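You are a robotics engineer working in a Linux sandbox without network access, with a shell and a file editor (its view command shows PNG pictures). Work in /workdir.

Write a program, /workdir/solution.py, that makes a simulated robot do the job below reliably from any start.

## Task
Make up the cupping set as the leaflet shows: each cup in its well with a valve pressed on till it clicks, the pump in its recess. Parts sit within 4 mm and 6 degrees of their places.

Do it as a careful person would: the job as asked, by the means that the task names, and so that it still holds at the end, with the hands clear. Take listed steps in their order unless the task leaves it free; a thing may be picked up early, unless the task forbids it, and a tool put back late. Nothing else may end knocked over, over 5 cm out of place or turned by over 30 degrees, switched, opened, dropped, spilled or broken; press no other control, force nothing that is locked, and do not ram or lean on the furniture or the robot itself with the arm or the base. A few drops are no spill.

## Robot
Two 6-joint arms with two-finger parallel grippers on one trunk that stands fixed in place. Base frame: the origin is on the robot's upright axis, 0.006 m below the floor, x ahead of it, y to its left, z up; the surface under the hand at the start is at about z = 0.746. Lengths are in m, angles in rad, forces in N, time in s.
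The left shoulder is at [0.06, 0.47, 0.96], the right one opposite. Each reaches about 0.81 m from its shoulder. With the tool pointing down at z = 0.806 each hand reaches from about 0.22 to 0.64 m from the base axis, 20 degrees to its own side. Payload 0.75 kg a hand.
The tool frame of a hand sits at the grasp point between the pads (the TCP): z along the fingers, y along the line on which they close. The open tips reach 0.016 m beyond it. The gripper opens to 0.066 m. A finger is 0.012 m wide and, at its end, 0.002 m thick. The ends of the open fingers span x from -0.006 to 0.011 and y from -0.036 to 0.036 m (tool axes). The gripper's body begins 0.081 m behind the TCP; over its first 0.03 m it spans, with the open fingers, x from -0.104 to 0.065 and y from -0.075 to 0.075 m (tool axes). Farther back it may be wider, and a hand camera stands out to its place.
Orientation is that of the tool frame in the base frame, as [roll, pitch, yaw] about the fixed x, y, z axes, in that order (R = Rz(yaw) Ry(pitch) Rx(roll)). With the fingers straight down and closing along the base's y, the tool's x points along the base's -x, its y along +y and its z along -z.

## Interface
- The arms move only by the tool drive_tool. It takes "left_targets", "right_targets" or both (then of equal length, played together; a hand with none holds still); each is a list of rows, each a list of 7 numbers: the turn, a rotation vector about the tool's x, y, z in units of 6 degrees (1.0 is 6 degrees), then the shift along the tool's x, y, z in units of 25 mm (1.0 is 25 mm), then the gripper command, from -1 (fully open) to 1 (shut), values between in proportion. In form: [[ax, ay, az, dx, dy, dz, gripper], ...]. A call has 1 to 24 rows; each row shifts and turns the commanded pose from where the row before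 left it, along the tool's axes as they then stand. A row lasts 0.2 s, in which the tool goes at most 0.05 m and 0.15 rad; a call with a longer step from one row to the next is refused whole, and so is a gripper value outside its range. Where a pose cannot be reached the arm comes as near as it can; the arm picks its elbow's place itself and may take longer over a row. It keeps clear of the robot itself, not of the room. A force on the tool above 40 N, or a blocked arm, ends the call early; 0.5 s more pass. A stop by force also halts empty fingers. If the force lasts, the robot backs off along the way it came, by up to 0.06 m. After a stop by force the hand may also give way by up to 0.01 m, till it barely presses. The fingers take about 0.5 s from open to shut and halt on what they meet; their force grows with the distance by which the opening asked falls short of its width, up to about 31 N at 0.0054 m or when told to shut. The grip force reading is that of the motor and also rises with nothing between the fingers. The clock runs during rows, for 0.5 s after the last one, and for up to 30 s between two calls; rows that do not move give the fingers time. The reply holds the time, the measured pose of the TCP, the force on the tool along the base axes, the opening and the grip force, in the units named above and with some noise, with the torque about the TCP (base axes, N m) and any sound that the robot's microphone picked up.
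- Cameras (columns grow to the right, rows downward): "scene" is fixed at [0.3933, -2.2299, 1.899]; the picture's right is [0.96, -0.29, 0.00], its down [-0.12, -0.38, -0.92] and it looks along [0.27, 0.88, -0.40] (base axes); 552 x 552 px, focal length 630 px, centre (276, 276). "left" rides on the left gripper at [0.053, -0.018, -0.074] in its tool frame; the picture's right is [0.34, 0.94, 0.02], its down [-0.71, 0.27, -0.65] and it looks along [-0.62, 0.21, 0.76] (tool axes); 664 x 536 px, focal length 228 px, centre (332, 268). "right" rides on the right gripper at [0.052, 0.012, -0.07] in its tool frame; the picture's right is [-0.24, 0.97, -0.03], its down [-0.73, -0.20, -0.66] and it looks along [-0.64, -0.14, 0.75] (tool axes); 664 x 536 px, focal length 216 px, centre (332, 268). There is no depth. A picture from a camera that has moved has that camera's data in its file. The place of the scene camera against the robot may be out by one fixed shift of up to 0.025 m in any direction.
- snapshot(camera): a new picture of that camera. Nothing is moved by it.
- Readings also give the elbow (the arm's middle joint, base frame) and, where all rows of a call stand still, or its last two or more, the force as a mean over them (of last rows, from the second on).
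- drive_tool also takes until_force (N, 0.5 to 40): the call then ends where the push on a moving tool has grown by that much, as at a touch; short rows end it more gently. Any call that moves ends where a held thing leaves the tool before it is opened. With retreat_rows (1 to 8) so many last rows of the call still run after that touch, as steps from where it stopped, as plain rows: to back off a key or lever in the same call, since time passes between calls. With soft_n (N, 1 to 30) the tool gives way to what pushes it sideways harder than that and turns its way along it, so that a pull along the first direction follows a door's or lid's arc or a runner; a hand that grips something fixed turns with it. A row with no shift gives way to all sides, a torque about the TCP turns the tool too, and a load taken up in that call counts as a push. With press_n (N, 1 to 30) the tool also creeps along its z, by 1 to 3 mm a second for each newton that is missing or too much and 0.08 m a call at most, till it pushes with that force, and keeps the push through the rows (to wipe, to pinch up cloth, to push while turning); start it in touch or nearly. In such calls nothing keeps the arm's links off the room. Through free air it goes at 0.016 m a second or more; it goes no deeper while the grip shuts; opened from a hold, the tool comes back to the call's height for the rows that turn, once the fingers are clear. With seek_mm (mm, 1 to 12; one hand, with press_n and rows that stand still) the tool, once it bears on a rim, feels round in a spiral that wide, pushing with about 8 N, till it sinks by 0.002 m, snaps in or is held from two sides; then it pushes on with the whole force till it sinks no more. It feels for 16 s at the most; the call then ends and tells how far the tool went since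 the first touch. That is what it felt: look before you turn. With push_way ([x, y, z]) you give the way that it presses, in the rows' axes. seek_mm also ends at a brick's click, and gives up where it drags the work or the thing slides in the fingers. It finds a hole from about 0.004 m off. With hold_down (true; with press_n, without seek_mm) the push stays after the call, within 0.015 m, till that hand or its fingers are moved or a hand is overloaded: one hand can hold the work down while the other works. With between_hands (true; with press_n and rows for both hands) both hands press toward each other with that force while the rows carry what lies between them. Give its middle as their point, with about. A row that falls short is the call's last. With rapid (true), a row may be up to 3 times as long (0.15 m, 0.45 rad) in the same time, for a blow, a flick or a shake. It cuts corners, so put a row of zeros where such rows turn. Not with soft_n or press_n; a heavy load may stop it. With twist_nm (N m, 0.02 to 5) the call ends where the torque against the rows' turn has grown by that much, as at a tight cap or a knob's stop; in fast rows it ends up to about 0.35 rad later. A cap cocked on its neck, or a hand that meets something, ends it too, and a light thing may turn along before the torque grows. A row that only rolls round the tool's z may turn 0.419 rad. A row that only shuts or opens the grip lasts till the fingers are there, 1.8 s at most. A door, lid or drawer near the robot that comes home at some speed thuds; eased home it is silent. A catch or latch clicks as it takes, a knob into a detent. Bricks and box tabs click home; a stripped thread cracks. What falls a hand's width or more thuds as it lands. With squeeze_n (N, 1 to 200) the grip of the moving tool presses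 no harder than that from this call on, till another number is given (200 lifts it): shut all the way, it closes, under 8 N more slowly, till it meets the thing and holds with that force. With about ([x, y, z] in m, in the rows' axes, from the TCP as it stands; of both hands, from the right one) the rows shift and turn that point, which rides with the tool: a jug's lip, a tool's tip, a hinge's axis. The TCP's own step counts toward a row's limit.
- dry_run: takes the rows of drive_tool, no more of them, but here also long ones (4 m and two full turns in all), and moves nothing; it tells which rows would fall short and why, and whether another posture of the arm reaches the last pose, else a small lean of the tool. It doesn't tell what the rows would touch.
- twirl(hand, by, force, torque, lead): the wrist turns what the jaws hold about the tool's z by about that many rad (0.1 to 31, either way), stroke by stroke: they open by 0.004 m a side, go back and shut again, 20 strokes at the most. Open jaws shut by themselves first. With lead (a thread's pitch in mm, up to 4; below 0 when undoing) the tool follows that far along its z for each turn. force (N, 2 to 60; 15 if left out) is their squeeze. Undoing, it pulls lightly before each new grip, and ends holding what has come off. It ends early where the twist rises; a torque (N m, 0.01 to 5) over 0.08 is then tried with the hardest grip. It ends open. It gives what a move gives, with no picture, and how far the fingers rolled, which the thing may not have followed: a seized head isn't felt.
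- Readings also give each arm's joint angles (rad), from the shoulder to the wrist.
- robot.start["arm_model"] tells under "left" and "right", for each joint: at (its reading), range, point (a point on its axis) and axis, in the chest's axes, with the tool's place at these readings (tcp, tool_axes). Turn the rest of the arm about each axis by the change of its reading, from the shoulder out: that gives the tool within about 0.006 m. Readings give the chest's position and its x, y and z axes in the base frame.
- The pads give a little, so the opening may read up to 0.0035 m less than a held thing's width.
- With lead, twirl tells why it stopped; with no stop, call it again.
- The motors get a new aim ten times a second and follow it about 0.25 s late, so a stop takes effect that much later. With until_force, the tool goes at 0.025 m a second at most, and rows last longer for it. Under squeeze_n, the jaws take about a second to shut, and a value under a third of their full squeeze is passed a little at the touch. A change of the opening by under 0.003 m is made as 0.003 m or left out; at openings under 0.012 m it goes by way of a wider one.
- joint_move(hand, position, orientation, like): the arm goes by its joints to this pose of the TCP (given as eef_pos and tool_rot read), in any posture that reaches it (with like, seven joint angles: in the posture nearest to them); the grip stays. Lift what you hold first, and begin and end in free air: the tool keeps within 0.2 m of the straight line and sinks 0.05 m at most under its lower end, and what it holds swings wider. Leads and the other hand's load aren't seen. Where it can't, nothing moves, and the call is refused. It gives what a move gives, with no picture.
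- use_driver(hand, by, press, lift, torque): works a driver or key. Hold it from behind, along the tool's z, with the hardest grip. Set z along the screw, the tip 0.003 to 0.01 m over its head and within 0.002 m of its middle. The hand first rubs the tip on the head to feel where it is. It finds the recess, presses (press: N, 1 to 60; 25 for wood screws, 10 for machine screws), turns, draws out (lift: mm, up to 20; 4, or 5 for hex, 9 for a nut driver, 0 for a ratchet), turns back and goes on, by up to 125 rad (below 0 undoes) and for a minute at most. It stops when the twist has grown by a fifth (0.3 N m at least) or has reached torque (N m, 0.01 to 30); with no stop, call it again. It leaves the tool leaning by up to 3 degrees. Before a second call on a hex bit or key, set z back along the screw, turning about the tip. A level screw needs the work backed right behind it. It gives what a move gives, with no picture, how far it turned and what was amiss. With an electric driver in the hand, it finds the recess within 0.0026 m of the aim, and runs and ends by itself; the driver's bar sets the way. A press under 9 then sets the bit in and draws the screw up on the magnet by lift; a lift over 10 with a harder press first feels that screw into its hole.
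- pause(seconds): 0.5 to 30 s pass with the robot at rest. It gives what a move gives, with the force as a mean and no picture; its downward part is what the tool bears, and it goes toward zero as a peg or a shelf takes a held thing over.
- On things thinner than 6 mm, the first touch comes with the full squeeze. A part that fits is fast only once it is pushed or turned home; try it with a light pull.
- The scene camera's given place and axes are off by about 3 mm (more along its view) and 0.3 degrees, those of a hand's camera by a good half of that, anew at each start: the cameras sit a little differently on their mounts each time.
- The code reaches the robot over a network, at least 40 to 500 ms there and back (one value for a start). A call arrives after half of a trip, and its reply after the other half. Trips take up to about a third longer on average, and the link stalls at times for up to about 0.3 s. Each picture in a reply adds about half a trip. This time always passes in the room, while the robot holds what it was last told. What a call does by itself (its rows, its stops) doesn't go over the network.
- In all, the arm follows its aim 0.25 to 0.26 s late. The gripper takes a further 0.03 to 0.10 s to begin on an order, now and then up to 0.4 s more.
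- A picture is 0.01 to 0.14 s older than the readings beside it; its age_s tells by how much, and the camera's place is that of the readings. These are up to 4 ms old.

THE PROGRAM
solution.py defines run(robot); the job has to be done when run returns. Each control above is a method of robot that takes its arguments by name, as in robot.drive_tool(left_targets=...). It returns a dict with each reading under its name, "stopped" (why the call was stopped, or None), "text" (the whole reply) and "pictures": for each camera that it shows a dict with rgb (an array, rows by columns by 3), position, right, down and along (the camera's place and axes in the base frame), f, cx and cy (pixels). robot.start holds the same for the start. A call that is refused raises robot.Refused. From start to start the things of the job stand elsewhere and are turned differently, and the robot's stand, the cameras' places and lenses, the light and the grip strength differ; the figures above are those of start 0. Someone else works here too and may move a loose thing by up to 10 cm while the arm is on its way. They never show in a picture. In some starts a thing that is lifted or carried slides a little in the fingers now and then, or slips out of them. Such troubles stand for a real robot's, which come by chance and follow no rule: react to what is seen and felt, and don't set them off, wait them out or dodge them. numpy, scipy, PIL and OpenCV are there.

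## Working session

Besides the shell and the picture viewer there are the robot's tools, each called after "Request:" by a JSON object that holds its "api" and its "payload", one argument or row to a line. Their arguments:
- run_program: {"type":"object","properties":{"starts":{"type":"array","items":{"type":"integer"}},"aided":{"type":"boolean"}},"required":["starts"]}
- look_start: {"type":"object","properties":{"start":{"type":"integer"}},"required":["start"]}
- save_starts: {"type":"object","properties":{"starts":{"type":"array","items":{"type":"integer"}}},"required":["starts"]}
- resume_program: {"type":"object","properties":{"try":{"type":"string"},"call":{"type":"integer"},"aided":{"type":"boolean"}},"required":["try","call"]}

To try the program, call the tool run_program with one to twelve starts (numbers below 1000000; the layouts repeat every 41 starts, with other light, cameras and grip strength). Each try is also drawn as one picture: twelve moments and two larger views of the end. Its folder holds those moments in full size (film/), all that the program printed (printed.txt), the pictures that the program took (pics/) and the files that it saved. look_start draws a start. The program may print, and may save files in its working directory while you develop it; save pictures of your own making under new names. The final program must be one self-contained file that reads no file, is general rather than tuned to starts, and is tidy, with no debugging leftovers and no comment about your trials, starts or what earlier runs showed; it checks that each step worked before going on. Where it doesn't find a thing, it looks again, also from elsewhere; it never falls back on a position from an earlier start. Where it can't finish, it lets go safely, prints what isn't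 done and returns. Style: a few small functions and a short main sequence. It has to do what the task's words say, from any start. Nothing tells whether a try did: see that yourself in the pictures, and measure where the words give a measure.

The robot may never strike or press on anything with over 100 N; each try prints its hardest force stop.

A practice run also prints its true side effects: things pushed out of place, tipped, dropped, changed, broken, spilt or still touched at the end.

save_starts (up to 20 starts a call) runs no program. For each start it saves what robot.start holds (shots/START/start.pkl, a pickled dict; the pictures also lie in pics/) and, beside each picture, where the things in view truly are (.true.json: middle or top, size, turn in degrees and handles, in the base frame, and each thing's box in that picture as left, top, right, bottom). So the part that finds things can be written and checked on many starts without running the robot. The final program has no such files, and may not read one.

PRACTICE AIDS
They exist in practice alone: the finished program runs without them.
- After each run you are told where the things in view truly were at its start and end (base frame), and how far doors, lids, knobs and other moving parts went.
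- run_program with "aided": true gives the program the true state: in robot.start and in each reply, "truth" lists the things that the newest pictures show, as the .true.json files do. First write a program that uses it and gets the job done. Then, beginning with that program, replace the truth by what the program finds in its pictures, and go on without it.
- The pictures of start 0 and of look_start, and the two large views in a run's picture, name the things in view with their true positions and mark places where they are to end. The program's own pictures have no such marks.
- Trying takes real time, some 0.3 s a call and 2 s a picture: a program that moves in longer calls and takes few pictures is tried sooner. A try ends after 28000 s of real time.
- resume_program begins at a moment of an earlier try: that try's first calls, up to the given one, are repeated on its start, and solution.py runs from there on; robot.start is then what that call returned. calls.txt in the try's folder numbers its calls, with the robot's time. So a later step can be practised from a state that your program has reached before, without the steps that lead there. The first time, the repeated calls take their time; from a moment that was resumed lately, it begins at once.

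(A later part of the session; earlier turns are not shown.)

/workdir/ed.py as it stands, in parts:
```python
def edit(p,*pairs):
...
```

```bash
cd /workdir && cat src/50_bench.py src/60_plan.py src/70_find.py
```

```text
# ---------------------------------------------------------------- the bench

BOARD = 0.009
LEAFLET = np.array([[-0.3, 0.17, -0.1], [0.3, 0.6, 0.24]])    # the room it may take up, in the holder's frame
GAZE = 0.25    # the angle from the fingers' direction at which a hand's camera sees best


def box_gap(points, low, high):
    beyond = np.maximum(low - points, points - high)
    return length(np.maximum(beyond, 0)) + np.minimum(beyond.max(-1), 0)


class Bench:
    """The two arms and what they have seen of the table and the things on it."""

    def __init__(self, robot):
        self.arms = [Arm(robot, 'left'), Arm(robot, 'right')]
        self.holder, self.parts = None, [Part(kind) for kind in CUPS + [VALVE] * 5 + [PUMP]]
        self.seen, self.bare, self.room = np.zeros((3,) + MAP.shape[:2])
        self.green = {}

    def other(self, arm):
        return self.arms[arm is self.arms[0]]

    def nearest(self, point):
        return min(self.arms, key=lambda arm: length(arm.base[:3, 3] - point))

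    def table(self):
        return self.holder[2, 3] - HOLDER[2]

    def learn_green(self, views):
        """Settle what counts as the table's green for one camera: halfway between it and the holder's wood."""
        border, outward = BORDER
        shades = []
        for view, offset in itertools.product(views, (-0.006, 0.035)):
            pixels = view.project(carry(self.holder, (border + offset * outward)[abs(outward[:, 1]) > 0.5]))
            shades.append(view.tint(pixels, 'green')[view.shows(pixels)])
        for view in views:
            self.green[view.arm] = np.mean([np.median(np.concatenate(shades[side::2])) for side in (0, 1)]) + 0.04
            self.chart(view)

    def chart(self, view):
        """Note where a view shows the bare table top."""
        points = MAP + (self.table() + BOARD) * UP
        pixels = view.project(points)
        steepness = unit(view.pose[:3, 3] - points)[..., 2]
        weight = view.shows(pixels) * (steepness > 0.55) * (steepness / length(view.pose[:3, 3] - points)) ** 4
        self.seen += weight
        self.bare += weight * (view.tint(pixels, 'green') > self.green[view.arm]) * (view.tint(pixels, 'light') > 50)
        self.room = ndimage.distance_transform_edt(self.bare > 0.3 * self.seen) * CELL

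    def part_in(self, seat):
        return next((part for part in self.parts if part.seat is seat), None)

    def part_gaps(self, points, ignore=None):
        """How far each point is from the nearest part or the leaflet."""
        return np.min([box_gap(carry(inverse(self.holder), points), *LEAFLET)]
                      + [part.gaps(points) for part in self.parts if part.pose is not None and part is not ignore], 0)

    def gaps(self, points, ignore=None):
        """How far each point is from the table and whatever is on it."""
        local, height = carry(inverse(self.holder), points), points[..., 2] - self.table()
        cells = np.moveaxis(points[..., :2] - MAP[0, 0, :2], -1, 0) / CELL
        room = ndimage.map_coordinates(self.room, cells, order=1) - CELL
        return np.min([height, np.maximum(room, height - BOARD), box_gap(local, -HOLDER, HOLDER * [1, 1, 0]),
                       self.part_gaps(points, ignore)], 0)

    def clearance(self, arm, q):
        """For each row of joint angles, the gap left between the hand with its load and everything else."""
        points, other = arm.body(q), self.other(arm)
        return np.minimum(self.gaps(points), KDTree(other.body(other.joints())).query(points)[0] - 0.03).min(-1)

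    def travel(self, arm, goal):
        """Go to joint angles by the lowest path that keeps clear."""
        here, best = arm.joints(), (-1, None)
        enough = min(0.025, self.clearance(arm, np.array([here, goal])).min() - 0.002)
        folded = [np.r_[q[0], PARKED[1:5], q[5]] for q in (here, goal)]
        for rise, fold in ((0, 0), (0.08, 0), (0.16, 0), (0.3, 0), (0.2, 0.3), (0.2, 0.6), (0.1, 1)):
            path = [q + fold * (home - q) - [0, rise, 0, 0, 0, 0] for q, home in zip((here, goal), folded) if rise]
            steps = np.vstack([np.linspace(a, b, int(abs(a - b).max() / 0.04) + 2)
                               for a, b in zip([here] + path, path + [goal])])
            best = max(best, (self.clearance(arm, steps).min(), path), key=first)
            if best[0] >= enough:
                break
        if best[0] < min(enough, 0.004):
            raise Setback(f'no free way for the {arm.side} arm')
        arm.move(*best[1], goal)

    def park(self, arm):
        if abs(arm.joints() - PARKED).max() > 0.15:
            self.travel(arm, PARKED)

    def view(self, arm, target, distance, around=0., height=1., roll=0.):
        """Look at a point from as nearly as the arm can: this far around from its own side, this high (rad)."""
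        toward = target - arm.base[:3, 3]
        options = grid(np.linspace(-1.5, 1.5, 13), np.linspace(0.3, 1.5, 7), np.linspace(-2.1, 2.1, 7),
                       [1, 1.25, 1.6, 2.1, 3])
        poses = (shift(*target) @ turn('z', np.arctan2(toward[1], toward[0]) + options[:, 0])
                 @ turn('y', np.pi / 2 + options[:, 1]) @ turn('z', options[:, 2]) @ shift(z=-distance * options[:, 3])
                 @ turn('y', GAZE) @ shift(*-arm.mount[:3, 3]))
        q, cost = arm.postures(poses)
        cost = 0.2 * cost + (options - [around, height, roll, 0.7]) ** 2 @ [0.6, 1, 0.1, 0.4]
        order = np.argsort(cost)[:np.isfinite(cost).sum()]
        for at in range(0, len(order), 20):
            batch = q[order[at:at + 20]]
            clear = batch[self.clearance(arm, batch) > 0.022]
            if len(clear):
                self.travel(arm, clear[0])
                view = arm.look()
                if arm in self.green:
                    self.chart(view)
                return view
        raise Setback(f'the {arm.side} arm finds no place to look from')


# ---------------------------------------------------------------- planning

PLAY = 0.008    # how much wider than a part the fingers open
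Plan = collections.namedtuple('Plan', 'cost part arm width pick place seat')


def squared(arm, pose):
    """The same pose of a round part, spun so that its y axis is level and, if it stands, across the arm's reach."""
    z = pose[:3, 2]
    y = unit(np.cross(z, (pose - arm.base)[:3, 3] * [1, 1, 0] if z[2] > 0.7 else -UP))
    return frame(pose[:3, 3], np.c_[np.cross(y, z), y, z])


def let_go_pose(bench, seat):
    """Where a part is let go; the pump a little high, as the fingers do not fit into its recess."""
    return shift(z=0.005 * (seat is PUMP_SEAT)) @ bench.holder @ seat.pose


def tool_costs(bench, arm, part, tools, width, rough=False):
    """How awkward and cramped each of some tool poses is around a part. A rough cost heeds only the table."""
    costs, downward = np.full(tools.shape[:-2], np.inf), (tools[..., 2, 2] < -0.25) & (abs(tools[..., 2, 1]) < 0.6)
    costs[downward] = arm.postures(tools[downward])[1] + 3 * tools[downward][:, 2, 1] ** 2
    costs[costs > 4] = np.inf
    hand = hand_points(width + PLAY)
    hand = hand[ConvexHull(hand).vertices] if rough else hand
    points = carry(tools[np.isfinite(costs)], hand)
    gaps = points[..., 2] - bench.table() if rough else bench.gaps(points, part)
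    ease = (gaps / (0.003 + 0.12 * (FINGERTIP[2] - hand[:, 2]))).min(-1)
    costs[np.isfinite(costs)] += np.where(ease > 0.1, 2 * np.maximum(0, 1 - ease) ** 2, np.inf)
    return costs


def grip_costs(bench, part, pose, rough=False):
    """For each arm, the cost of each grip on a part at a pose, and the tool's best pose for it."""
    kind, table = part.kind, {}
    for arm in bench.arms:
        tools = squared(arm, pose) @ kind.spins @ kind.grips[:, None]
        costs = np.vstack([tool_costs(bench, arm, part, tools[kind.widths == width], width, rough)
                           for width in np.unique(kind.widths)])
        best = range(len(costs)), costs.argmin(1)
        table[arm] = costs[best] + kind.drawbacks, tools[best]
    return table


def best_leg(part, starts, stops, seat=None):
    """The cheapest way for one grip to take a part from one pose to another, given the grip costs at both."""
    legs = []
    for arm in starts:
        costs = starts[arm][0] + stops[arm][0] + (part.kind.seating_drawbacks if seat else 0.4)
        grip = costs.argmin()
        legs.append(Plan(costs[grip], part, arm, part.kind.widths[grip], starts[arm][1][grip], stops[arm][1][grip], seat))
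    return min(legs, key=first)


def spare_poses(bench, part):
    """Poses in which a part can be put down on the bare table, within easy reach of both arms or of one."""
    kind, spots = part.kind, MAP[::20, ::20][bench.room[::20, ::20] > 0.045] + (bench.table() + 0.001) * UP
    spots = spots[bench.part_gaps(spots + 0.02 * UP, part) > 0.05]
    reaches = np.array([length(spots - arm.base[:3, 3]) for arm in bench.arms])
    for_both, for_one = reaches.max(0), abs(reaches - 0.5) + 0.5 * length(spots - bench.holder[:3, 3])
    spots = spots[np.union1d(np.argsort(for_both)[:16], np.argsort(for_one)[:, :4])]
    return [pose for spot in spots for pose in resting_poses(kind, spot, 12)
            if bench.gaps(carry(pose, kind.skin) + 0.004 * UP, part).min() > 0.002]


def plan_move(bench, parts, seat):
    """The best move of one of some parts: straight to a seat, or to a spot from where another grip gets it there."""
    def by_way_of(pose, rough):
        stops = grip_costs(bench, part, pose, rough)
        leg = best_leg(part, picks[part], stops)
        return leg._replace(cost=leg.cost + best_leg(part, stops, ends, seat).cost)

    def lowest(table):
        return min(costs.min() for costs, _ in table.values())

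    picks = {part: grip_costs(bench, part, part.pose) for part in parts}
    ends = grip_costs(bench, parts[0], let_go_pose(bench, seat))
    plans = [best_leg(part, picks[part], ends, seat) for part in parts]
    for part in sorted(parts, key=lambda part: lowest(picks[part])):
        if min(plans, key=first).cost > lowest(picks[part]) + lowest(ends) + 1.2:
            poses = sorted(spare_poses(bench, part), key=lambda pose: by_way_of(pose, True).cost)
            plans += [by_way_of(pose, False) for pose in poses[:4] + poses[4:40:6]]
    return min(plans, key=first)


# ---------------------------------------------------------------- finding things

def spot_holder(bench):
    """Sweep the table from on high until a camera shows the holder; gives that arm."""
    for swing, arm in itertools.product((0.8, 0.25, 1.2, -0.3, 0.55, 0), bench.arms):
        arm.move(PARKED + [swing * arm.sign[0], 0.15, -0.2, 0, -0.35, 0])
        view = arm.look()
        seen_from = sight_holder(view)
        if seen_from is not None:
            bench.holder, _ = calibrate(bench.arms, [(view, seen_from)])
            return arm
        arm.move(PARKED)
    raise Setback('the holder is not in sight')


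def find_holder(bench):
    """Locate the holder and calibrate both arms on it."""
    finder = spot_holder(bench)
    for distance in (0.3, 0.26, 0.34):
        sightings = []
        for arm in (finder, bench.other(finder)):
            bench.park(bench.other(arm))
            for wish in ((0, 1, 0), (-1, 1.1, 1.4), (0, 1.5, 0), (1, 1.1, -1.4), (0.5, 0.7, 0), (-0.75, 0.7, 0)):
                view = bench.view(arm, bench.holder[:3, 3], distance, *wish)
                seen_from = sight_holder(view, bench.holder)
                if seen_from is not None:
                    sightings.append((view, seen_from))
                    bench.holder, agree = calibrate(bench.arms, sightings)
        views = {arm: [view for view, _ in sightings if view.arm is arm] for arm in bench.arms}
        dbg('holder', len(sightings), agree.sum(), bench.holder[:3, 3] * 1000, [arm.error * 1000 for arm in bench.arms])
        if min(map(len, views.values())) >= 3 and (~agree).sum() <= 1:
            for view, seen_from in sightings:
                view.pose = bench.holder @ seen_from
            for arm in bench.arms:
                bench.learn_green(views[arm])
            return
    raise Setback('the looks at the holder do not agree')


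def follow_holder(bench, arm):
    """Find the holder again with a free hand, in case it has been moved."""
    for wish in ((0, 1.1), (-0.7, 0.9), (0.7, 0.9)):
        view = bench.view(arm, bench.holder[:3, 3], 0.32, *wish)
        seen_from = sight_holder(view, bench.holder)
        if seen_from is not None:
            x, y, *_, yaw = difference(bench.holder, view.pose @ inverse(seen_from))
            bench.holder = bench.holder @ shift(x, y) @ turn('z', yaw)
            dbg('holder moved', x, y, yaw)
            for part in bench.parts:
                part.pose = bench.holder @ part.seat.pose if part.seat else part.pose
            return


def recognise(bench, parts, views):
    """Give each of some parts of one family the pose in which the views show it, or None."""
    kinds, options = list(dict.fromkeys(part.kind for part in parts)), []
    for part in parts:
        part.pose = None
    spots = likely_spots(kinds[len(kinds) // 2], views, bench.table() + BOARD)
    for spot in spots[bench.part_gaps(spots) > 0][:len(parts) + 3]:
        on_holder = (abs(carry(inverse(bench.holder), spot)) < HOLDER)[:2].all()
        options += identify(kinds, np.r_[spot[:2], bench.table() + (0.018 if on_holder else 0.006)], views)
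    for score, kind, pose in sorted(options, key=first, reverse=True):
        waiting = [part for part in parts if part.kind is kind and part.pose is None]
        if score > 0.68 and waiting and bench.part_gaps(carry(pose, [kind.middle * UP])) > 0.003:
            waiting[0].pose = pose
            dbg('found', kind.name, round(score, 2), pose[:3, 3] * 1000, pose[:3, 2].round(2).tolist())


def seek(bench, parts, near):
    """Look for some parts, first near a point and then wherever they have been looked for least."""
    families = [[part for part in parts if part.kind in kinds] for kinds in (CUPS, [PUMP], [VALVE])]
    targets = np.vstack([near, carry(bench.holder, grid(np.arange(-0.55, 0.6, 0.1), np.arange(-0.2, 0.2, 0.09), [0]))])
    remoteness, views = length(targets - near), []
    for _ in range(8):
        target = targets[remoteness.argmin()]
        remoteness += 0.3 * np.exp(-(length(targets - target) / 0.11) ** 2)
        arm = bench.nearest(target)
        bench.park(bench.other(arm))
        views += [bench.view(arm, target, 0.27, around, 1.15, -around) for around in (-1, 1)]
        for family in families:
            if any(part.pose is None for part in family):
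                recognise(bench, family, views)
        if all(part.pose is not None for part in parts):
            return


def refine(part, views, slack):
    """Update a part's pose from close views; it is lost if they do not show it."""
    pose, part.last_seen = fit(part.kind, part.pose, views, slack), part.middle()
    scores = [match(part.kind, pose, chosen) for chosen in (views, views[-1:])]
    dbg('refine', part.kind.name, np.round(scores, 2).tolist(), (pose - part.pose)[:3, 3] * 1000, pose[:3, 2].round(2).tolist())
    keep('refine', part.kind, pose, views)
    part.pose = pose if scores[0] > 0.5 and scores[1] > 0.35 else None
    if part.pose is None:
        raise Setback(f'the {part.kind.name} is not where it was expected')
    if pose[2, 2] > 0.994:
        part.pose = fit(part.kind, shift(*pose[:3, 3]), views, 0.002, (0.01, 0.01, 1e-4))


def offset(pose, goal):
    """How far a part is from a goal: sideways, upward, and in the angle of its axis."""
    off = (pose - goal)[:3, 3]
    return np.array([length(off[:2]), off[2], angle_between(pose[:3, 2], goal[:3, 2])])


def register(bench, views):
    """Line views up with the holder where it shows well enough; tells whether it did in any."""
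    lined_up = False
    for view in views:
        rough, view.lowest = view.pose, bench.holder[2, 3]
        for reaches in ((6, 4, 3, 2), (18, 12, 8, 5, 3, 2)):
            share = align(view, bench.holder, reaches, (0.001, 0.002))
            dbg('register', view.arm.side, round(share, 2), (view.pose @ inverse(rough) @ bench.holder - bench.holder)[:3, 3] * 1000)
            if share > 0.45:
                lined_up = True
                break
            view.pose = rough
    return lined_up


def confirm(bench, part, seat, views):
    """Take a part as seated if the views show it in its seat."""
    part.seat, part.pose = None, bench.holder @ seat.pose
    refine(part, views, 0.003)
    dbg('CONFIRM', seat.name, offset(part.pose, bench.holder @ seat.pose) * [1000, 1000, 57])
    if (abs(offset(part.pose, bench.holder @ seat.pose)) > [0.004, 0.003, 0.1 if part.kind is not VALVE else 0.3]).any():
        raise Setback(f'{seat.name} is not in place')
    part.seat = seat
```

```bash
cd /workdir && cat src/80_job.py; cat build.py dev.py ed.py rp.py off.py
```

```text
# ---------------------------------------------------------------- handling

def pick(bench, plan, views):
    """Take a part with the planned grip, after a last look at it from above."""
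    arm, part, grip = plan.arm, plan.part, inverse(squared(plan.arm, plan.part.pose)) @ plan.pick
    bench.park(bench.other(arm))
    bench.travel(arm, arm.posture(shift(z=0.05) @ plan.pick))
    refine(part, views + [arm.look()], 0.003)
    tool, arm.opening = squared(arm, part.pose) @ grip, plan.width + PLAY
    arm.place(shift(z=0.012 + part.kind.radius) @ tool, within=0.0015, tries=2, stride=0.02)
    arm.place(tool, within=0.0012, tries=2)
    dbg('at pick', (arm.pose() - tool)[:3, 3] * 1000, arm.sensed('force'))
    arm.open_to(0, squeeze_n=part.kind.squeeze)
    dbg('shut', arm.sensed('opening'), plan.width, arm.sensed('grasp_force'))
    arm.hold, part.pose = inverse(grip), None
    if not -0.0045 < arm.sensed('opening') - plan.width < 0.002:
        arm.open_to(float(arm.sensed('opening')) + PLAY)
        raise Setback(f'the fingers did not close on the {part.kind.name}')
    arm.part = part
    arm.lift(0.05)


def release(arm):
    """Let go of the held part and lift the hand off it."""
    part, arm.part = arm.part, None
    part.pose = arm.pose() @ arm.hold
    arm.open_to(float(arm.sensed('opening')) + PLAY + 0.003)
    arm.lift(0.035 + part.kind.radius)
    arm.opening = FULL_OPENING


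def measure_hold(arm, views, correction=np.eye(4)):
    """See how the part lies in the fingers, where it may have slid or swung."""
    kind, tool, options = arm.part.kind, correction @ arm.pose(), []
    for swing, slack in ((0, 0.003), (0, 0.008), (0.35, 0.006), (-0.35, 0.006), (0.8, 0.006), (-0.8, 0.006)):
        guess = tool @ shift(*kind.pinch) @ turn('y', swing) @ shift(*-kind.pinch) @ arm.hold
        pose = fit(kind, guess, views, slack, (0.006, 0.006, 0.3))
        options.append((match(kind, pose, views) - 10 * slack, pose))
        if options[-1][0] > 0.65:
            break
    score, pose = max(options, key=first)
    dbg('held', [round(match(kind, pose, [v]), 2) for v in views], len(options), (pose - tool @ arm.hold)[:3, 3] * 1000, np.degrees(pose - tool @ arm.hold)[:3, 2], arm.sensed('opening'))
    keep('held', kind, pose, views)
    if score < 0.25:
        raise Setback(f'the {kind.name} does not show in the fingers')
    arm.hold = inverse(tool) @ pose


def set_down(bench, arm, tool):
    """Put the held part on the table, with the tool at about this pose."""
    goal = tool @ arm.hold
    bench.travel(arm, arm.posture(shift(z=0.03) @ tool))
    with contextlib.suppress(Setback):
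        measure_hold(arm, [arm.look()])
    tool = goal @ inverse(arm.hold)
    lowest = carry(tool, hand_points(arm.sensed('opening') + PLAY))[:, 2].min() - bench.table()
    off = arm.place(shift(z=max(0, 0.001 - lowest)) @ tool, within=0.0015, tries=2)
    dbg('set down', off * 1000, lowest, arm.sensed('force'))
    release(arm)


def aim_at(bench, arm, seat):
    """Look at the held part and its seat with both cameras; gives the part's goal as the arm reckons."""
    views = [arm.look(), bench.other(arm).look()]
    rough, goal = views[0].pose, let_go_pose(bench, seat)
    views[1].hide_fingers(arm, inverse(arm.pose()) @ views[1].pose)
    if not register(bench, views):
        follow_holder(bench, bench.other(arm))
        raise Setback('the holder is not where it was')
    correction = views[0].pose @ inverse(rough)
    if seat.under:
        cup = bench.part_in(seat.under)
        cup.pose = fit(cup.kind, bench.holder @ seat.under.pose, views, 0.002, (0.004, 0.002, 0.02))
        dbg('cup', [round(match(cup.kind, cup.pose, [v]), 2) for v in views], (cup.pose - bench.holder @ seat.under.pose)[:3, 3] * 1000)
        keep('cup', cup.kind, cup.pose, views)
        goal = shift(*carry(cup.pose, COLLAR * UP))
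    measure_hold(arm, views, correction)
    held, goal = arm.pose() @ arm.hold, inverse(correction) @ goal
    across = carry(inverse(goal), goal[:3, 3] + held[:3, 0])
    spin = np.arctan2(across[1], across[0])
    return goal @ turn('z', np.pi * round(spin / np.pi) if seat is PUMP_SEAT else spin)


def press(arm):
    """Push the held valve down, harder and harder until it clicks, and ease off again."""
    slack = arm.command
    for _ in range(14):
        if arm.clicked() or arm.sensed('force')[2] > 33:
            break
        arm.push(-4.5 * UP)
    dbg('pressed', _, arm.sensed('force'), arm.heard)
    arm.drive(arm.rows(arm.command, slack, 0.01))
    arm.command = slack
    return arm.clicked()


def slide_in(bench, arm, seat):
    """Lower the held part into or onto its seat, lifting it and aiming anew whenever it catches."""
    def lower_to(height, **options):
        return arm.place(shift(z=height) @ aim, arm.hold, seat is not PUMP_SEAT, **options)[2]

    aim, arm.heard = aim_at(bench, arm, seat), ''
    for _ in range(8):
        if tool_costs(bench, arm, arm.part, (aim @ inverse(arm.hold))[None], arm.sensed('opening'), True) == np.inf:
            break
        roughly_there = (offset(arm.pose() @ arm.hold, aim) < [0.004, 0.03, 0.1]).all()
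        lower_to(seat.depth + 0.002, within=0.0006, tries=3)
        if roughly_there:
            dbg('above', (arm.pose() @ arm.hold - aim)[:3, 3] * 1000, arm.joints().round(2).tolist())
            if lower_to(seat.depth - 0.004, stride=0.003) < 0.0025:
                dbg('entered', (arm.pose() @ arm.hold - aim)[:3, 3] * 1000, arm.sensed('force'))
                lower_to(0, stride=0.003)
            dbg('lowered', (arm.pose() @ arm.hold - aim)[:3, 3] * 1000, arm.sensed('force'))
        aim = aim_at(bench, arm, seat)
        dbg('offset', offset(arm.pose() @ arm.hold, aim) * [1000, 1000, 57])
        if (offset(arm.pose() @ arm.hold, aim) < [0.004, 0.005, 0.2]).all() or arm.clicked():
            if not seat.under or press(arm):
                return
        if roughly_there:
            dbg('CAUGHT')
            arm.lift(seat.depth + 0.005 - offset(arm.pose() @ arm.hold, aim)[1])
            aim = aim_at(bench, arm, seat)
    raise Setback(f'{seat.name} does not go in')


def put_in(bench, plan):
    """Carry the held part to its seat while the other hand watches, let go, and check it."""
    arm, seat, watcher = plan.arm, plan.seat, bench.other(plan.arm)
    bench.travel(arm, arm.posture(shift(z=seat.depth + 0.025) @ plan.place))
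    with contextlib.suppress(Setback):
        goal = plan.place @ arm.hold
        measure_hold(arm, [arm.look()])
    arm.place(shift(z=seat.depth + 0.007) @ goal, arm.hold, seat is not PUMP_SEAT)
    bench.view(watcher, carry(goal, seat.kind.middle * UP), 0.15 + 0.4 * seat.kind.height, 0, 0.5)
    slide_in(bench, arm, seat)
    release(arm)
    arm.open_to(FULL_OPENING)
    views = [arm.look(), watcher.look()]
    register(bench, views)
    confirm(bench, plan.part, seat, views)


def recover(bench):
    """After a setback: raise both hands, and put down whatever one of them still holds."""
    for arm in bench.arms:
        if arm.part and arm.sensed('opening') < 1.2 * arm.part.kind.radius:
            arm.part.last_seen, arm.part = np.r_[arm.pose()[:2, 3], bench.table()], None
        if bench.clearance(arm, arm.joints()) < 0.02:
            arm.lift(0.05)
        arm.reset(arm.reading())
        arm.opening = 0 if arm.part else FULL_OPENING
    for arm in bench.arms:
        if arm.part:
            bench.park(bench.other(arm))
            tools = (np.array(spare_poses(bench, arm.part))[:, None] @ arm.part.kind.spins @ inverse(arm.hold))
            tools = (shift(z=0.004) @ tools).reshape(-1, 4, 4)
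            tools = tools[np.argsort(tool_costs(bench, arm, arm.part, tools, arm.sensed('opening'), True))[:200]]
            best = tools[tool_costs(bench, arm, arm.part, tools, arm.sensed('opening')).argmin()]
            set_down(bench, arm, shift(z=-0.004) @ best)


# ---------------------------------------------------------------- the job

def advance(bench, seat):
    """Bring a part one move nearer to a seat."""
    loose = [part for part in bench.parts if not part.seat and part.kind in (CUPS if seat.kind in CUPS else [seat.kind])]
    lost = [part for part in loose if part.pose is None]
    if lost:
        seek(bench, loose if seat.kind in CUPS and lost[0].failures > 1 else lost, lost[0].last_seen)
    parts = [part for part in loose if part.kind is seat.kind and part.pose is not None]
    if not parts:
        raise Setback(f'no {seat.kind.name} is in sight')
    plan = plan_move(bench, [part for part in parts if part.failures == min(part.failures for part in parts)], seat)
    part, looker = plan.part, plan.arm if plan.cost < np.inf else bench.nearest(plan.part.middle())
    part.failures += 1
    bench.park(bench.other(looker))
    views = [bench.view(looker, part.middle(), 0.15 + 0.5 * part.kind.height, around, 1.1, -around) for around in (-1, 1)]
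    refine(part, views, 0.008)
    plan = plan_move(bench, [part], seat)
    dbg('PLAN', seat.name, round(plan.cost, 2), plan.arm.side, 'final' if plan.seat else 'relay', plan.width, 'tilts', [round(np.degrees(np.arccos(-t[2, 2])) * -np.sign(t[2, 0])) for t in (plan.pick, plan.place)], plan.pick[:3, 3] * 1000, plan.place[:3, 3] * 1000)
    if plan.cost == np.inf:
        raise Setback(f'there is no way to grip the {part.kind.name}')
    pick(bench, plan, views)
    if plan.seat:
        put_in(bench, plan)
    else:
        set_down(bench, plan.arm, plan.place)
    part.failures -= 1


def fill(bench, seats):
    """Fill some seats, those first that are hardest to reach; one that gives trouble waits for the others."""
    def remoteness(seat):
        place = carry(bench.holder, seat.pose[:3, 3])
        return length(place - bench.nearest(place).base[:3, 3])

    setbacks = dict.fromkeys(seats, 0)
    for _ in range(4 * len(seats) + 4):
        waiting = [seat for seat in seats if not bench.part_in(seat) and setbacks[seat] < 5
                   and (not seat.under or bench.part_in(seat.under))]
        if not waiting:
            return
        seat = min(waiting, key=lambda seat: setbacks[seat] // 2 - remoteness(seat))
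        try:
            advance(bench, seat)
        except Setback as setback:
            print(f'Trying again: {setback}.')
            dbg('SETBACK', setback)
            setbacks[seat] += 1
            recover(bench)


def run(robot):
    bench = Bench(robot)
    for arm in bench.arms:
        arm.reset(PARKED)
    find_holder(bench)
    for parts, side in ((bench.parts[5:], 0.33), (bench.parts[:5], -0.32)):
        for part in parts:
            part.last_seen = carry(bench.holder, [side, 0, 0])
        seek(bench, parts, parts[0].last_seen)
    for seats in (CUP_SEATS, VALVE_SEATS, [PUMP_SEAT]):
        fill(bench, seats)
    for arm in bench.arms:
        bench.park(arm)
    undone = [seat.name for seat in CUP_SEATS + VALVE_SEATS + [PUMP_SEAT] if not bench.part_in(seat)]
    print('Not in place: ' + ', '.join(undone) if undone else 'The set is made up.')
import sys,glob,re
def source(dev=True,extra=None):
    s=''.join(open(f).read() for f in sorted(glob.glob('/workdir/src/[0-9]*.py')))
    if dev: return s+(open(extra).read() if extra else '')+open('/workdir/dev.py').read()
    return re.sub(r'(?m)^ *(dbg|keep)\(.*\n','',s).rstrip()+'\n'
if __name__=='__main__':
    open('/workdir/solution.py','w').write(source(sys.argv[1]=='dev',*sys.argv[2:]))

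# ================= DEV
import pickle, time, traceback, sys
np.set_printoptions(precision=1, suppress=True, linewidth=220)
LOG = []
TRUTH = {}
class Recorder:
    def __init__(self, robot):
        self._robot = robot; self.Refused = robot.Refused
        self.start = {k: v for k, v in robot.start.items() if k != 'truth'}
        LOG.append(('start', {}, robot.start))
    def __getattr__(self, name):
        def call(**kw):
            try:
                r = getattr(self._robot, name)(**kw)
            except self.Refused as e:
                LOG.append((name, kw, 'refused ' + str(e))); print('REFUSED', name, e); raise
            LOG.append((name, kw, r))
            return {k: v for k, v in r.items() if k != 'truth'}
        return call
NOTES = []
def dbg(*a):
    NOTES.append(f'[{len(LOG)-1}] ' + ' '.join(' '.join(map(str, a)).replace('np.float64', '').replace('array', '').split()))
    if globals().get('LOUD'): print(NOTES[-1])
KEPT = []
def keep(tag, kind, pose, views):
    if globals().get('KEEP'): KEPT.append((len(LOG) - 1, tag, kind, pose, [(v, v.pose) for v in views]))
def sounds(arm):
    return {k: v for k, v in arm.reply.items() if v and not k.startswith(('left_', 'right_', 'chest', 'time', 'text', 'pictures'))}
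_run = run
def run(robot):
    t = time.process_time()
    try:
        _run(Recorder(robot))
    except Exception:
        traceback.print_exc(file=sys.stdout)
    finally:
        print('cpu', round(time.process_time() - t), 'calls', len(LOG))
        if not getattr(robot, '__dict__', {}).get('replay'):
            out = []
            for name, kw, r in LOG:
                if isinstance(r, dict) and r.get('pictures'):
                    r = dict(r, pictures={k: dict(p, rgb=None) for k, p in r['pictures'].items()})
                out.append((name, kw, r))
            open('notes.txt', 'w').write('\n'.join(NOTES) + '\n')
            pickle.dump(out, open('log.pkl', 'wb'))
def edit(p,*pairs):
    import glob
    p=glob.glob(f'/workdir/src/{p}_*.py')[0] if isinstance(p,int) else p
    s=open(p).read()
    for a,b in pairs:
        if isinstance(a,tuple): i=s.index(a[0]);j=s.index(a[1],i) if a[1] else len(s);s=s[:i]+b+s[j:]
        else:
            assert a in s,(p,a);s=s.replace(a,b)
    open(p,'w').write(s)
import sys,off
from t3 import *
def replay(run_,stop=None,loud=False):
    off.KEEP=True;off.LOUD=loud;off.LOG.clear();off.KEPT.clear();off.NOTES.clear();L=load(run_)
    init=View.__init__
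    def ini(s,arm,p): init(s,arm,p);s.rgb=p['rgb']
    View.__init__=ini
    try: off.run(Replay(L,stop))
    except End as e: print('end',e)
    View.__init__=init
    return L
def show(lo,hi,tags=None,size=330,cols=5,pad=.9):
    ims=[]
    for i,tag,k,P,W in off.KEPT:
        if lo<=i<=hi and (not tags or tag in tags):
            for v,pose in W:
                v.pose=pose;im=crop(v,k,P,size,pad=pad*(1.6 if k is VALVE else .8));cv2.putText(im,f'{i} {tag} {v.arm.side}',(3,14),0,.5,(255,0,0),1);ims.append(im)
    mont(ims,cols=cols)
if __name__=='__main__':
    lo,hi=int(sys.argv[2]),int(sys.argv[3]);replay(sys.argv[1],hi)
    print('\n'.join(n for n in off.NOTES if lo<=int(n[1:n.index(']')])<=hi and len(sys.argv)>5))
    show(lo,hi,sys.argv[4].split(',') if len(sys.argv)>4 and sys.argv[4]!='-' else None)
import pickle,glob,json,time
from PIL import Image
from build import source
exec(source(True))
from mont import mont
import lay
def load(run):
    L=pickle.load(open(f'runs/{run}/log.pkl','rb'))
    F=sorted([f for f in glob.glob(f'runs/{run}/pics/*.png') if '/000_' not in f],key=lambda f:int(f.split('/')[-1].split('_')[0]))
    snaps=[e for e in L if e[0]=='snapshot']
    assert len(F)==len(snaps),(len(F),len(snaps))
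    for f,e in zip(F,snaps):
        for p in e[2]['pictures'].values(): p['file']=f
    return L
def pic(e):
    (h,p),=e[2]['pictures'].items()
    return h,dict(p,rgb=np.array(Image.open(p['file']).convert('RGB')))
class End(BaseException): pass
class Replay:
    class Refused(Exception): pass
    def __init__(s,L,stop=None): s.L=L;s.i=0;s.start=L[0][2];s.replay=True;s.stop=stop or len(L)-1
    def __getattr__(s,name):
        def call(**kw):
            s.i+=1
            if s.i>s.stop or s.L[s.i][0]!=name: raise End(s.i)
            e=s.L[s.i]
            if isinstance(e[2],str): raise s.Refused(e[2])
            if name=='snapshot':
                h,p=pic(e);return dict(e[2],pictures={h:p})
            return e[2]
        return call
def views(L,bench,lo=0,hi=10**9):
    out=[];last=L[0][2]
    for i,e in enumerate(L[1:hi+1],1):
        if e[0]=='snapshot':
            if i<lo: continue
            h,p=pic(e);arm=bench.arms[h=='right'];arm.reply=last;v=View(arm,p);v.i=i;v.rgb=p['rgb'];v.truth=e[2].get('truth');out.append(v)
        elif isinstance(e[2],dict): last=e[2]
    return out
def recal(V):
    for v in V: v.pose=v.calibrated(v.arm.error,v.arm.mount)
```

```bash
cd /workdir && python3 -c "
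from ed import edit
edit(10,('import collections\n','import collections\nimport contextlib\n'))" && python3 build.py dev && python3 -c "import solution" && ls runs | tail -5
```

```text
008_start5
009_start12
010_start12
011_start12
011_start3
```

Request:
{"api": "run_program", "payload": {
  "starts": [12,3],
  "aided": true
}}

```text
start 12: the program ran to its end; ended at 1368 s after 763 calls; force stops 0; side effects: none; picture: runs/012_start12/film.png
truly, at the start (base frame, m): cupping holder middle [0.506, 0.072, 0.759], turned -89.0 degrees; broad vacuum cup middle [0.501, 0.363, 0.789], turned -31.0 degrees; large vacuum cup middle [0.446, 0.42, 0.789], turned -83.0 degrees; medium vacuum cup middle [0.507, 0.451, 0.789], turned -156.0 degrees; small vacuum cup middle [0.522, 0.272, 0.789], turned 179.0 degrees; slim vacuum cup middle [0.423, 0.481, 0.789], turned -33.0 degrees; hand pump middle [0.513, -0.244, 0.772], turned -80.0 degrees; red valve middle [0.445, -0.144, 0.768], turned 92.0 degrees; red valve middle [0.446, -0.192, 0.768], turned 92.0 degrees; red valve middle [0.551, -0.346, 0.765], turned 54.0 degrees; red valve middle [0.555, -0.123, 0.765], turned -170.0 degrees; red valve middle [0.502, -0.382, 0.756], turned -84.0 degrees; vacuum cup board middle [0.475, 0.386, 0.752], turned -88.0 degrees; valve board middle [0.496, -0.238, 0.752], turned -88.0 degrees
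truly, at the end (base frame, m): cupping holder middle [0.506, 0.072, 0.759], turned -90.0 degrees; broad vacuum cup middle [0.544, 0.188, 0.788], turned -47.0 degrees; large vacuum cup middle [0.545, 0.119, 0.788], turned -111.0 degrees; medium vacuum cup middle [0.545, 0.056, 0.788], turned 165.0 degrees; small vacuum cup middle [0.548, -0.002, 0.788], turned 157.0 degrees; slim vacuum cup middle [0.548, -0.054, 0.788], turned -109.0 degrees; hand pump middle [0.462, 0.07, 0.771], turned -90.0 degrees; red valve middle [0.545, 0.119, 0.822], turned 131.0 degrees; red valve middle [0.549, -0.345, 0.765], turned 145.0 degrees; red valve middle [0.548, -0.054, 0.822], turned -156.0 degrees; vacuum cup board middle [0.475, 0.386, 0.752], turned -88.0 degrees; valve board middle [0.496, -0.238, 0.752], turned -88.0 degrees
Trying again: the broad cup does not go in.
Trying again: the valve on the medium cup does not go in.
Trying again: the valve is not where it was expected.
Trying again: there is no way to grip the valve.
Trying again: there is no way to grip the valve.
Trying again: there is no way to grip the valve.
Trying again: there is no way to grip the valve.
Not in place: the valve on the medium cup
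cpu 68 calls 764

start 3: the program ran to its end; ended at 1274 s after 684 calls; force stops 0; side effects: none; picture: runs/012_start3/film.png
truly, at the start (base frame, m): cupping holder middle [0.552, -0.043, 0.745], turned -98.0 degrees; broad vacuum cup middle [0.628, 0.268, 0.775], turned -97.0 degrees; large vacuum cup middle [0.533, 0.28, 0.775], turned -98.0 degrees; medium vacuum cup middle [0.652, 0.339, 0.775], turned 40.0 degrees; small vacuum cup middle [0.576, 0.171, 0.775], turned -130.0 degrees; hand pump middle [0.54, -0.401, 0.758], turned -162.0 degrees; red valve middle [0.454, -0.251, 0.754], turned 82.0 degrees; red valve middle [0.53, -0.215, 0.745], turned 75.0 degrees; red valve middle [0.436, -0.353, 0.754], turned 73.0 degrees; red valve middle [0.396, -0.409, 0.745], turned -75.0 degrees; red valve middle [0.439, -0.457, 0.752], turned -96.0 degrees; valve board middle [0.488, -0.352, 0.739], turned -98.0 degrees; vacuum cup board middle [0.577, 0.271, 0.739], turned -98.0 degrees
truly, at the end (base frame, m): cupping holder middle [0.553, -0.043, 0.745], turned -98.0 degrees; broad vacuum cup middle [0.61, 0.063, 0.774], turned -114.0 degrees; large vacuum cup middle [0.601, -0.002, 0.774], turned -116.0 degrees; medium vacuum cup middle [0.59, -0.067, 0.774], turned -17.0 degrees; small vacuum cup middle [0.581, -0.124, 0.774], turned -178.0 degrees; slim vacuum cup middle [0.576, -0.174, 0.774], turned -77.0 degrees; hand pump middle [0.51, -0.039, 0.757], turned -98.0 degrees; red valve middle [0.61, 0.063, 0.809], turned 123.0 degrees; red valve middle [0.581, -0.124, 0.809], turned 29.0 degrees; red valve middle [0.601, -0.002, 0.809], turned 96.0 degrees; red valve middle [0.576, -0.174, 0.809], turned -10.0 degrees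; red valve middle [0.59, -0.067, 0.809], turned -138.0 degrees; valve board middle [0.488, -0.352, 0.739], turned -98.0 degrees; vacuum cup board middle [0.577, 0.271, 0.739], turned -98.0 degrees
Trying again: the pump does not go in.
Trying again: stopped in row 7 (right hand): the held thing left the tool; the commanded pose is now the measured one.
Trying again: the pump is not in place.
The set is made up.
cpu 63 calls 685
```

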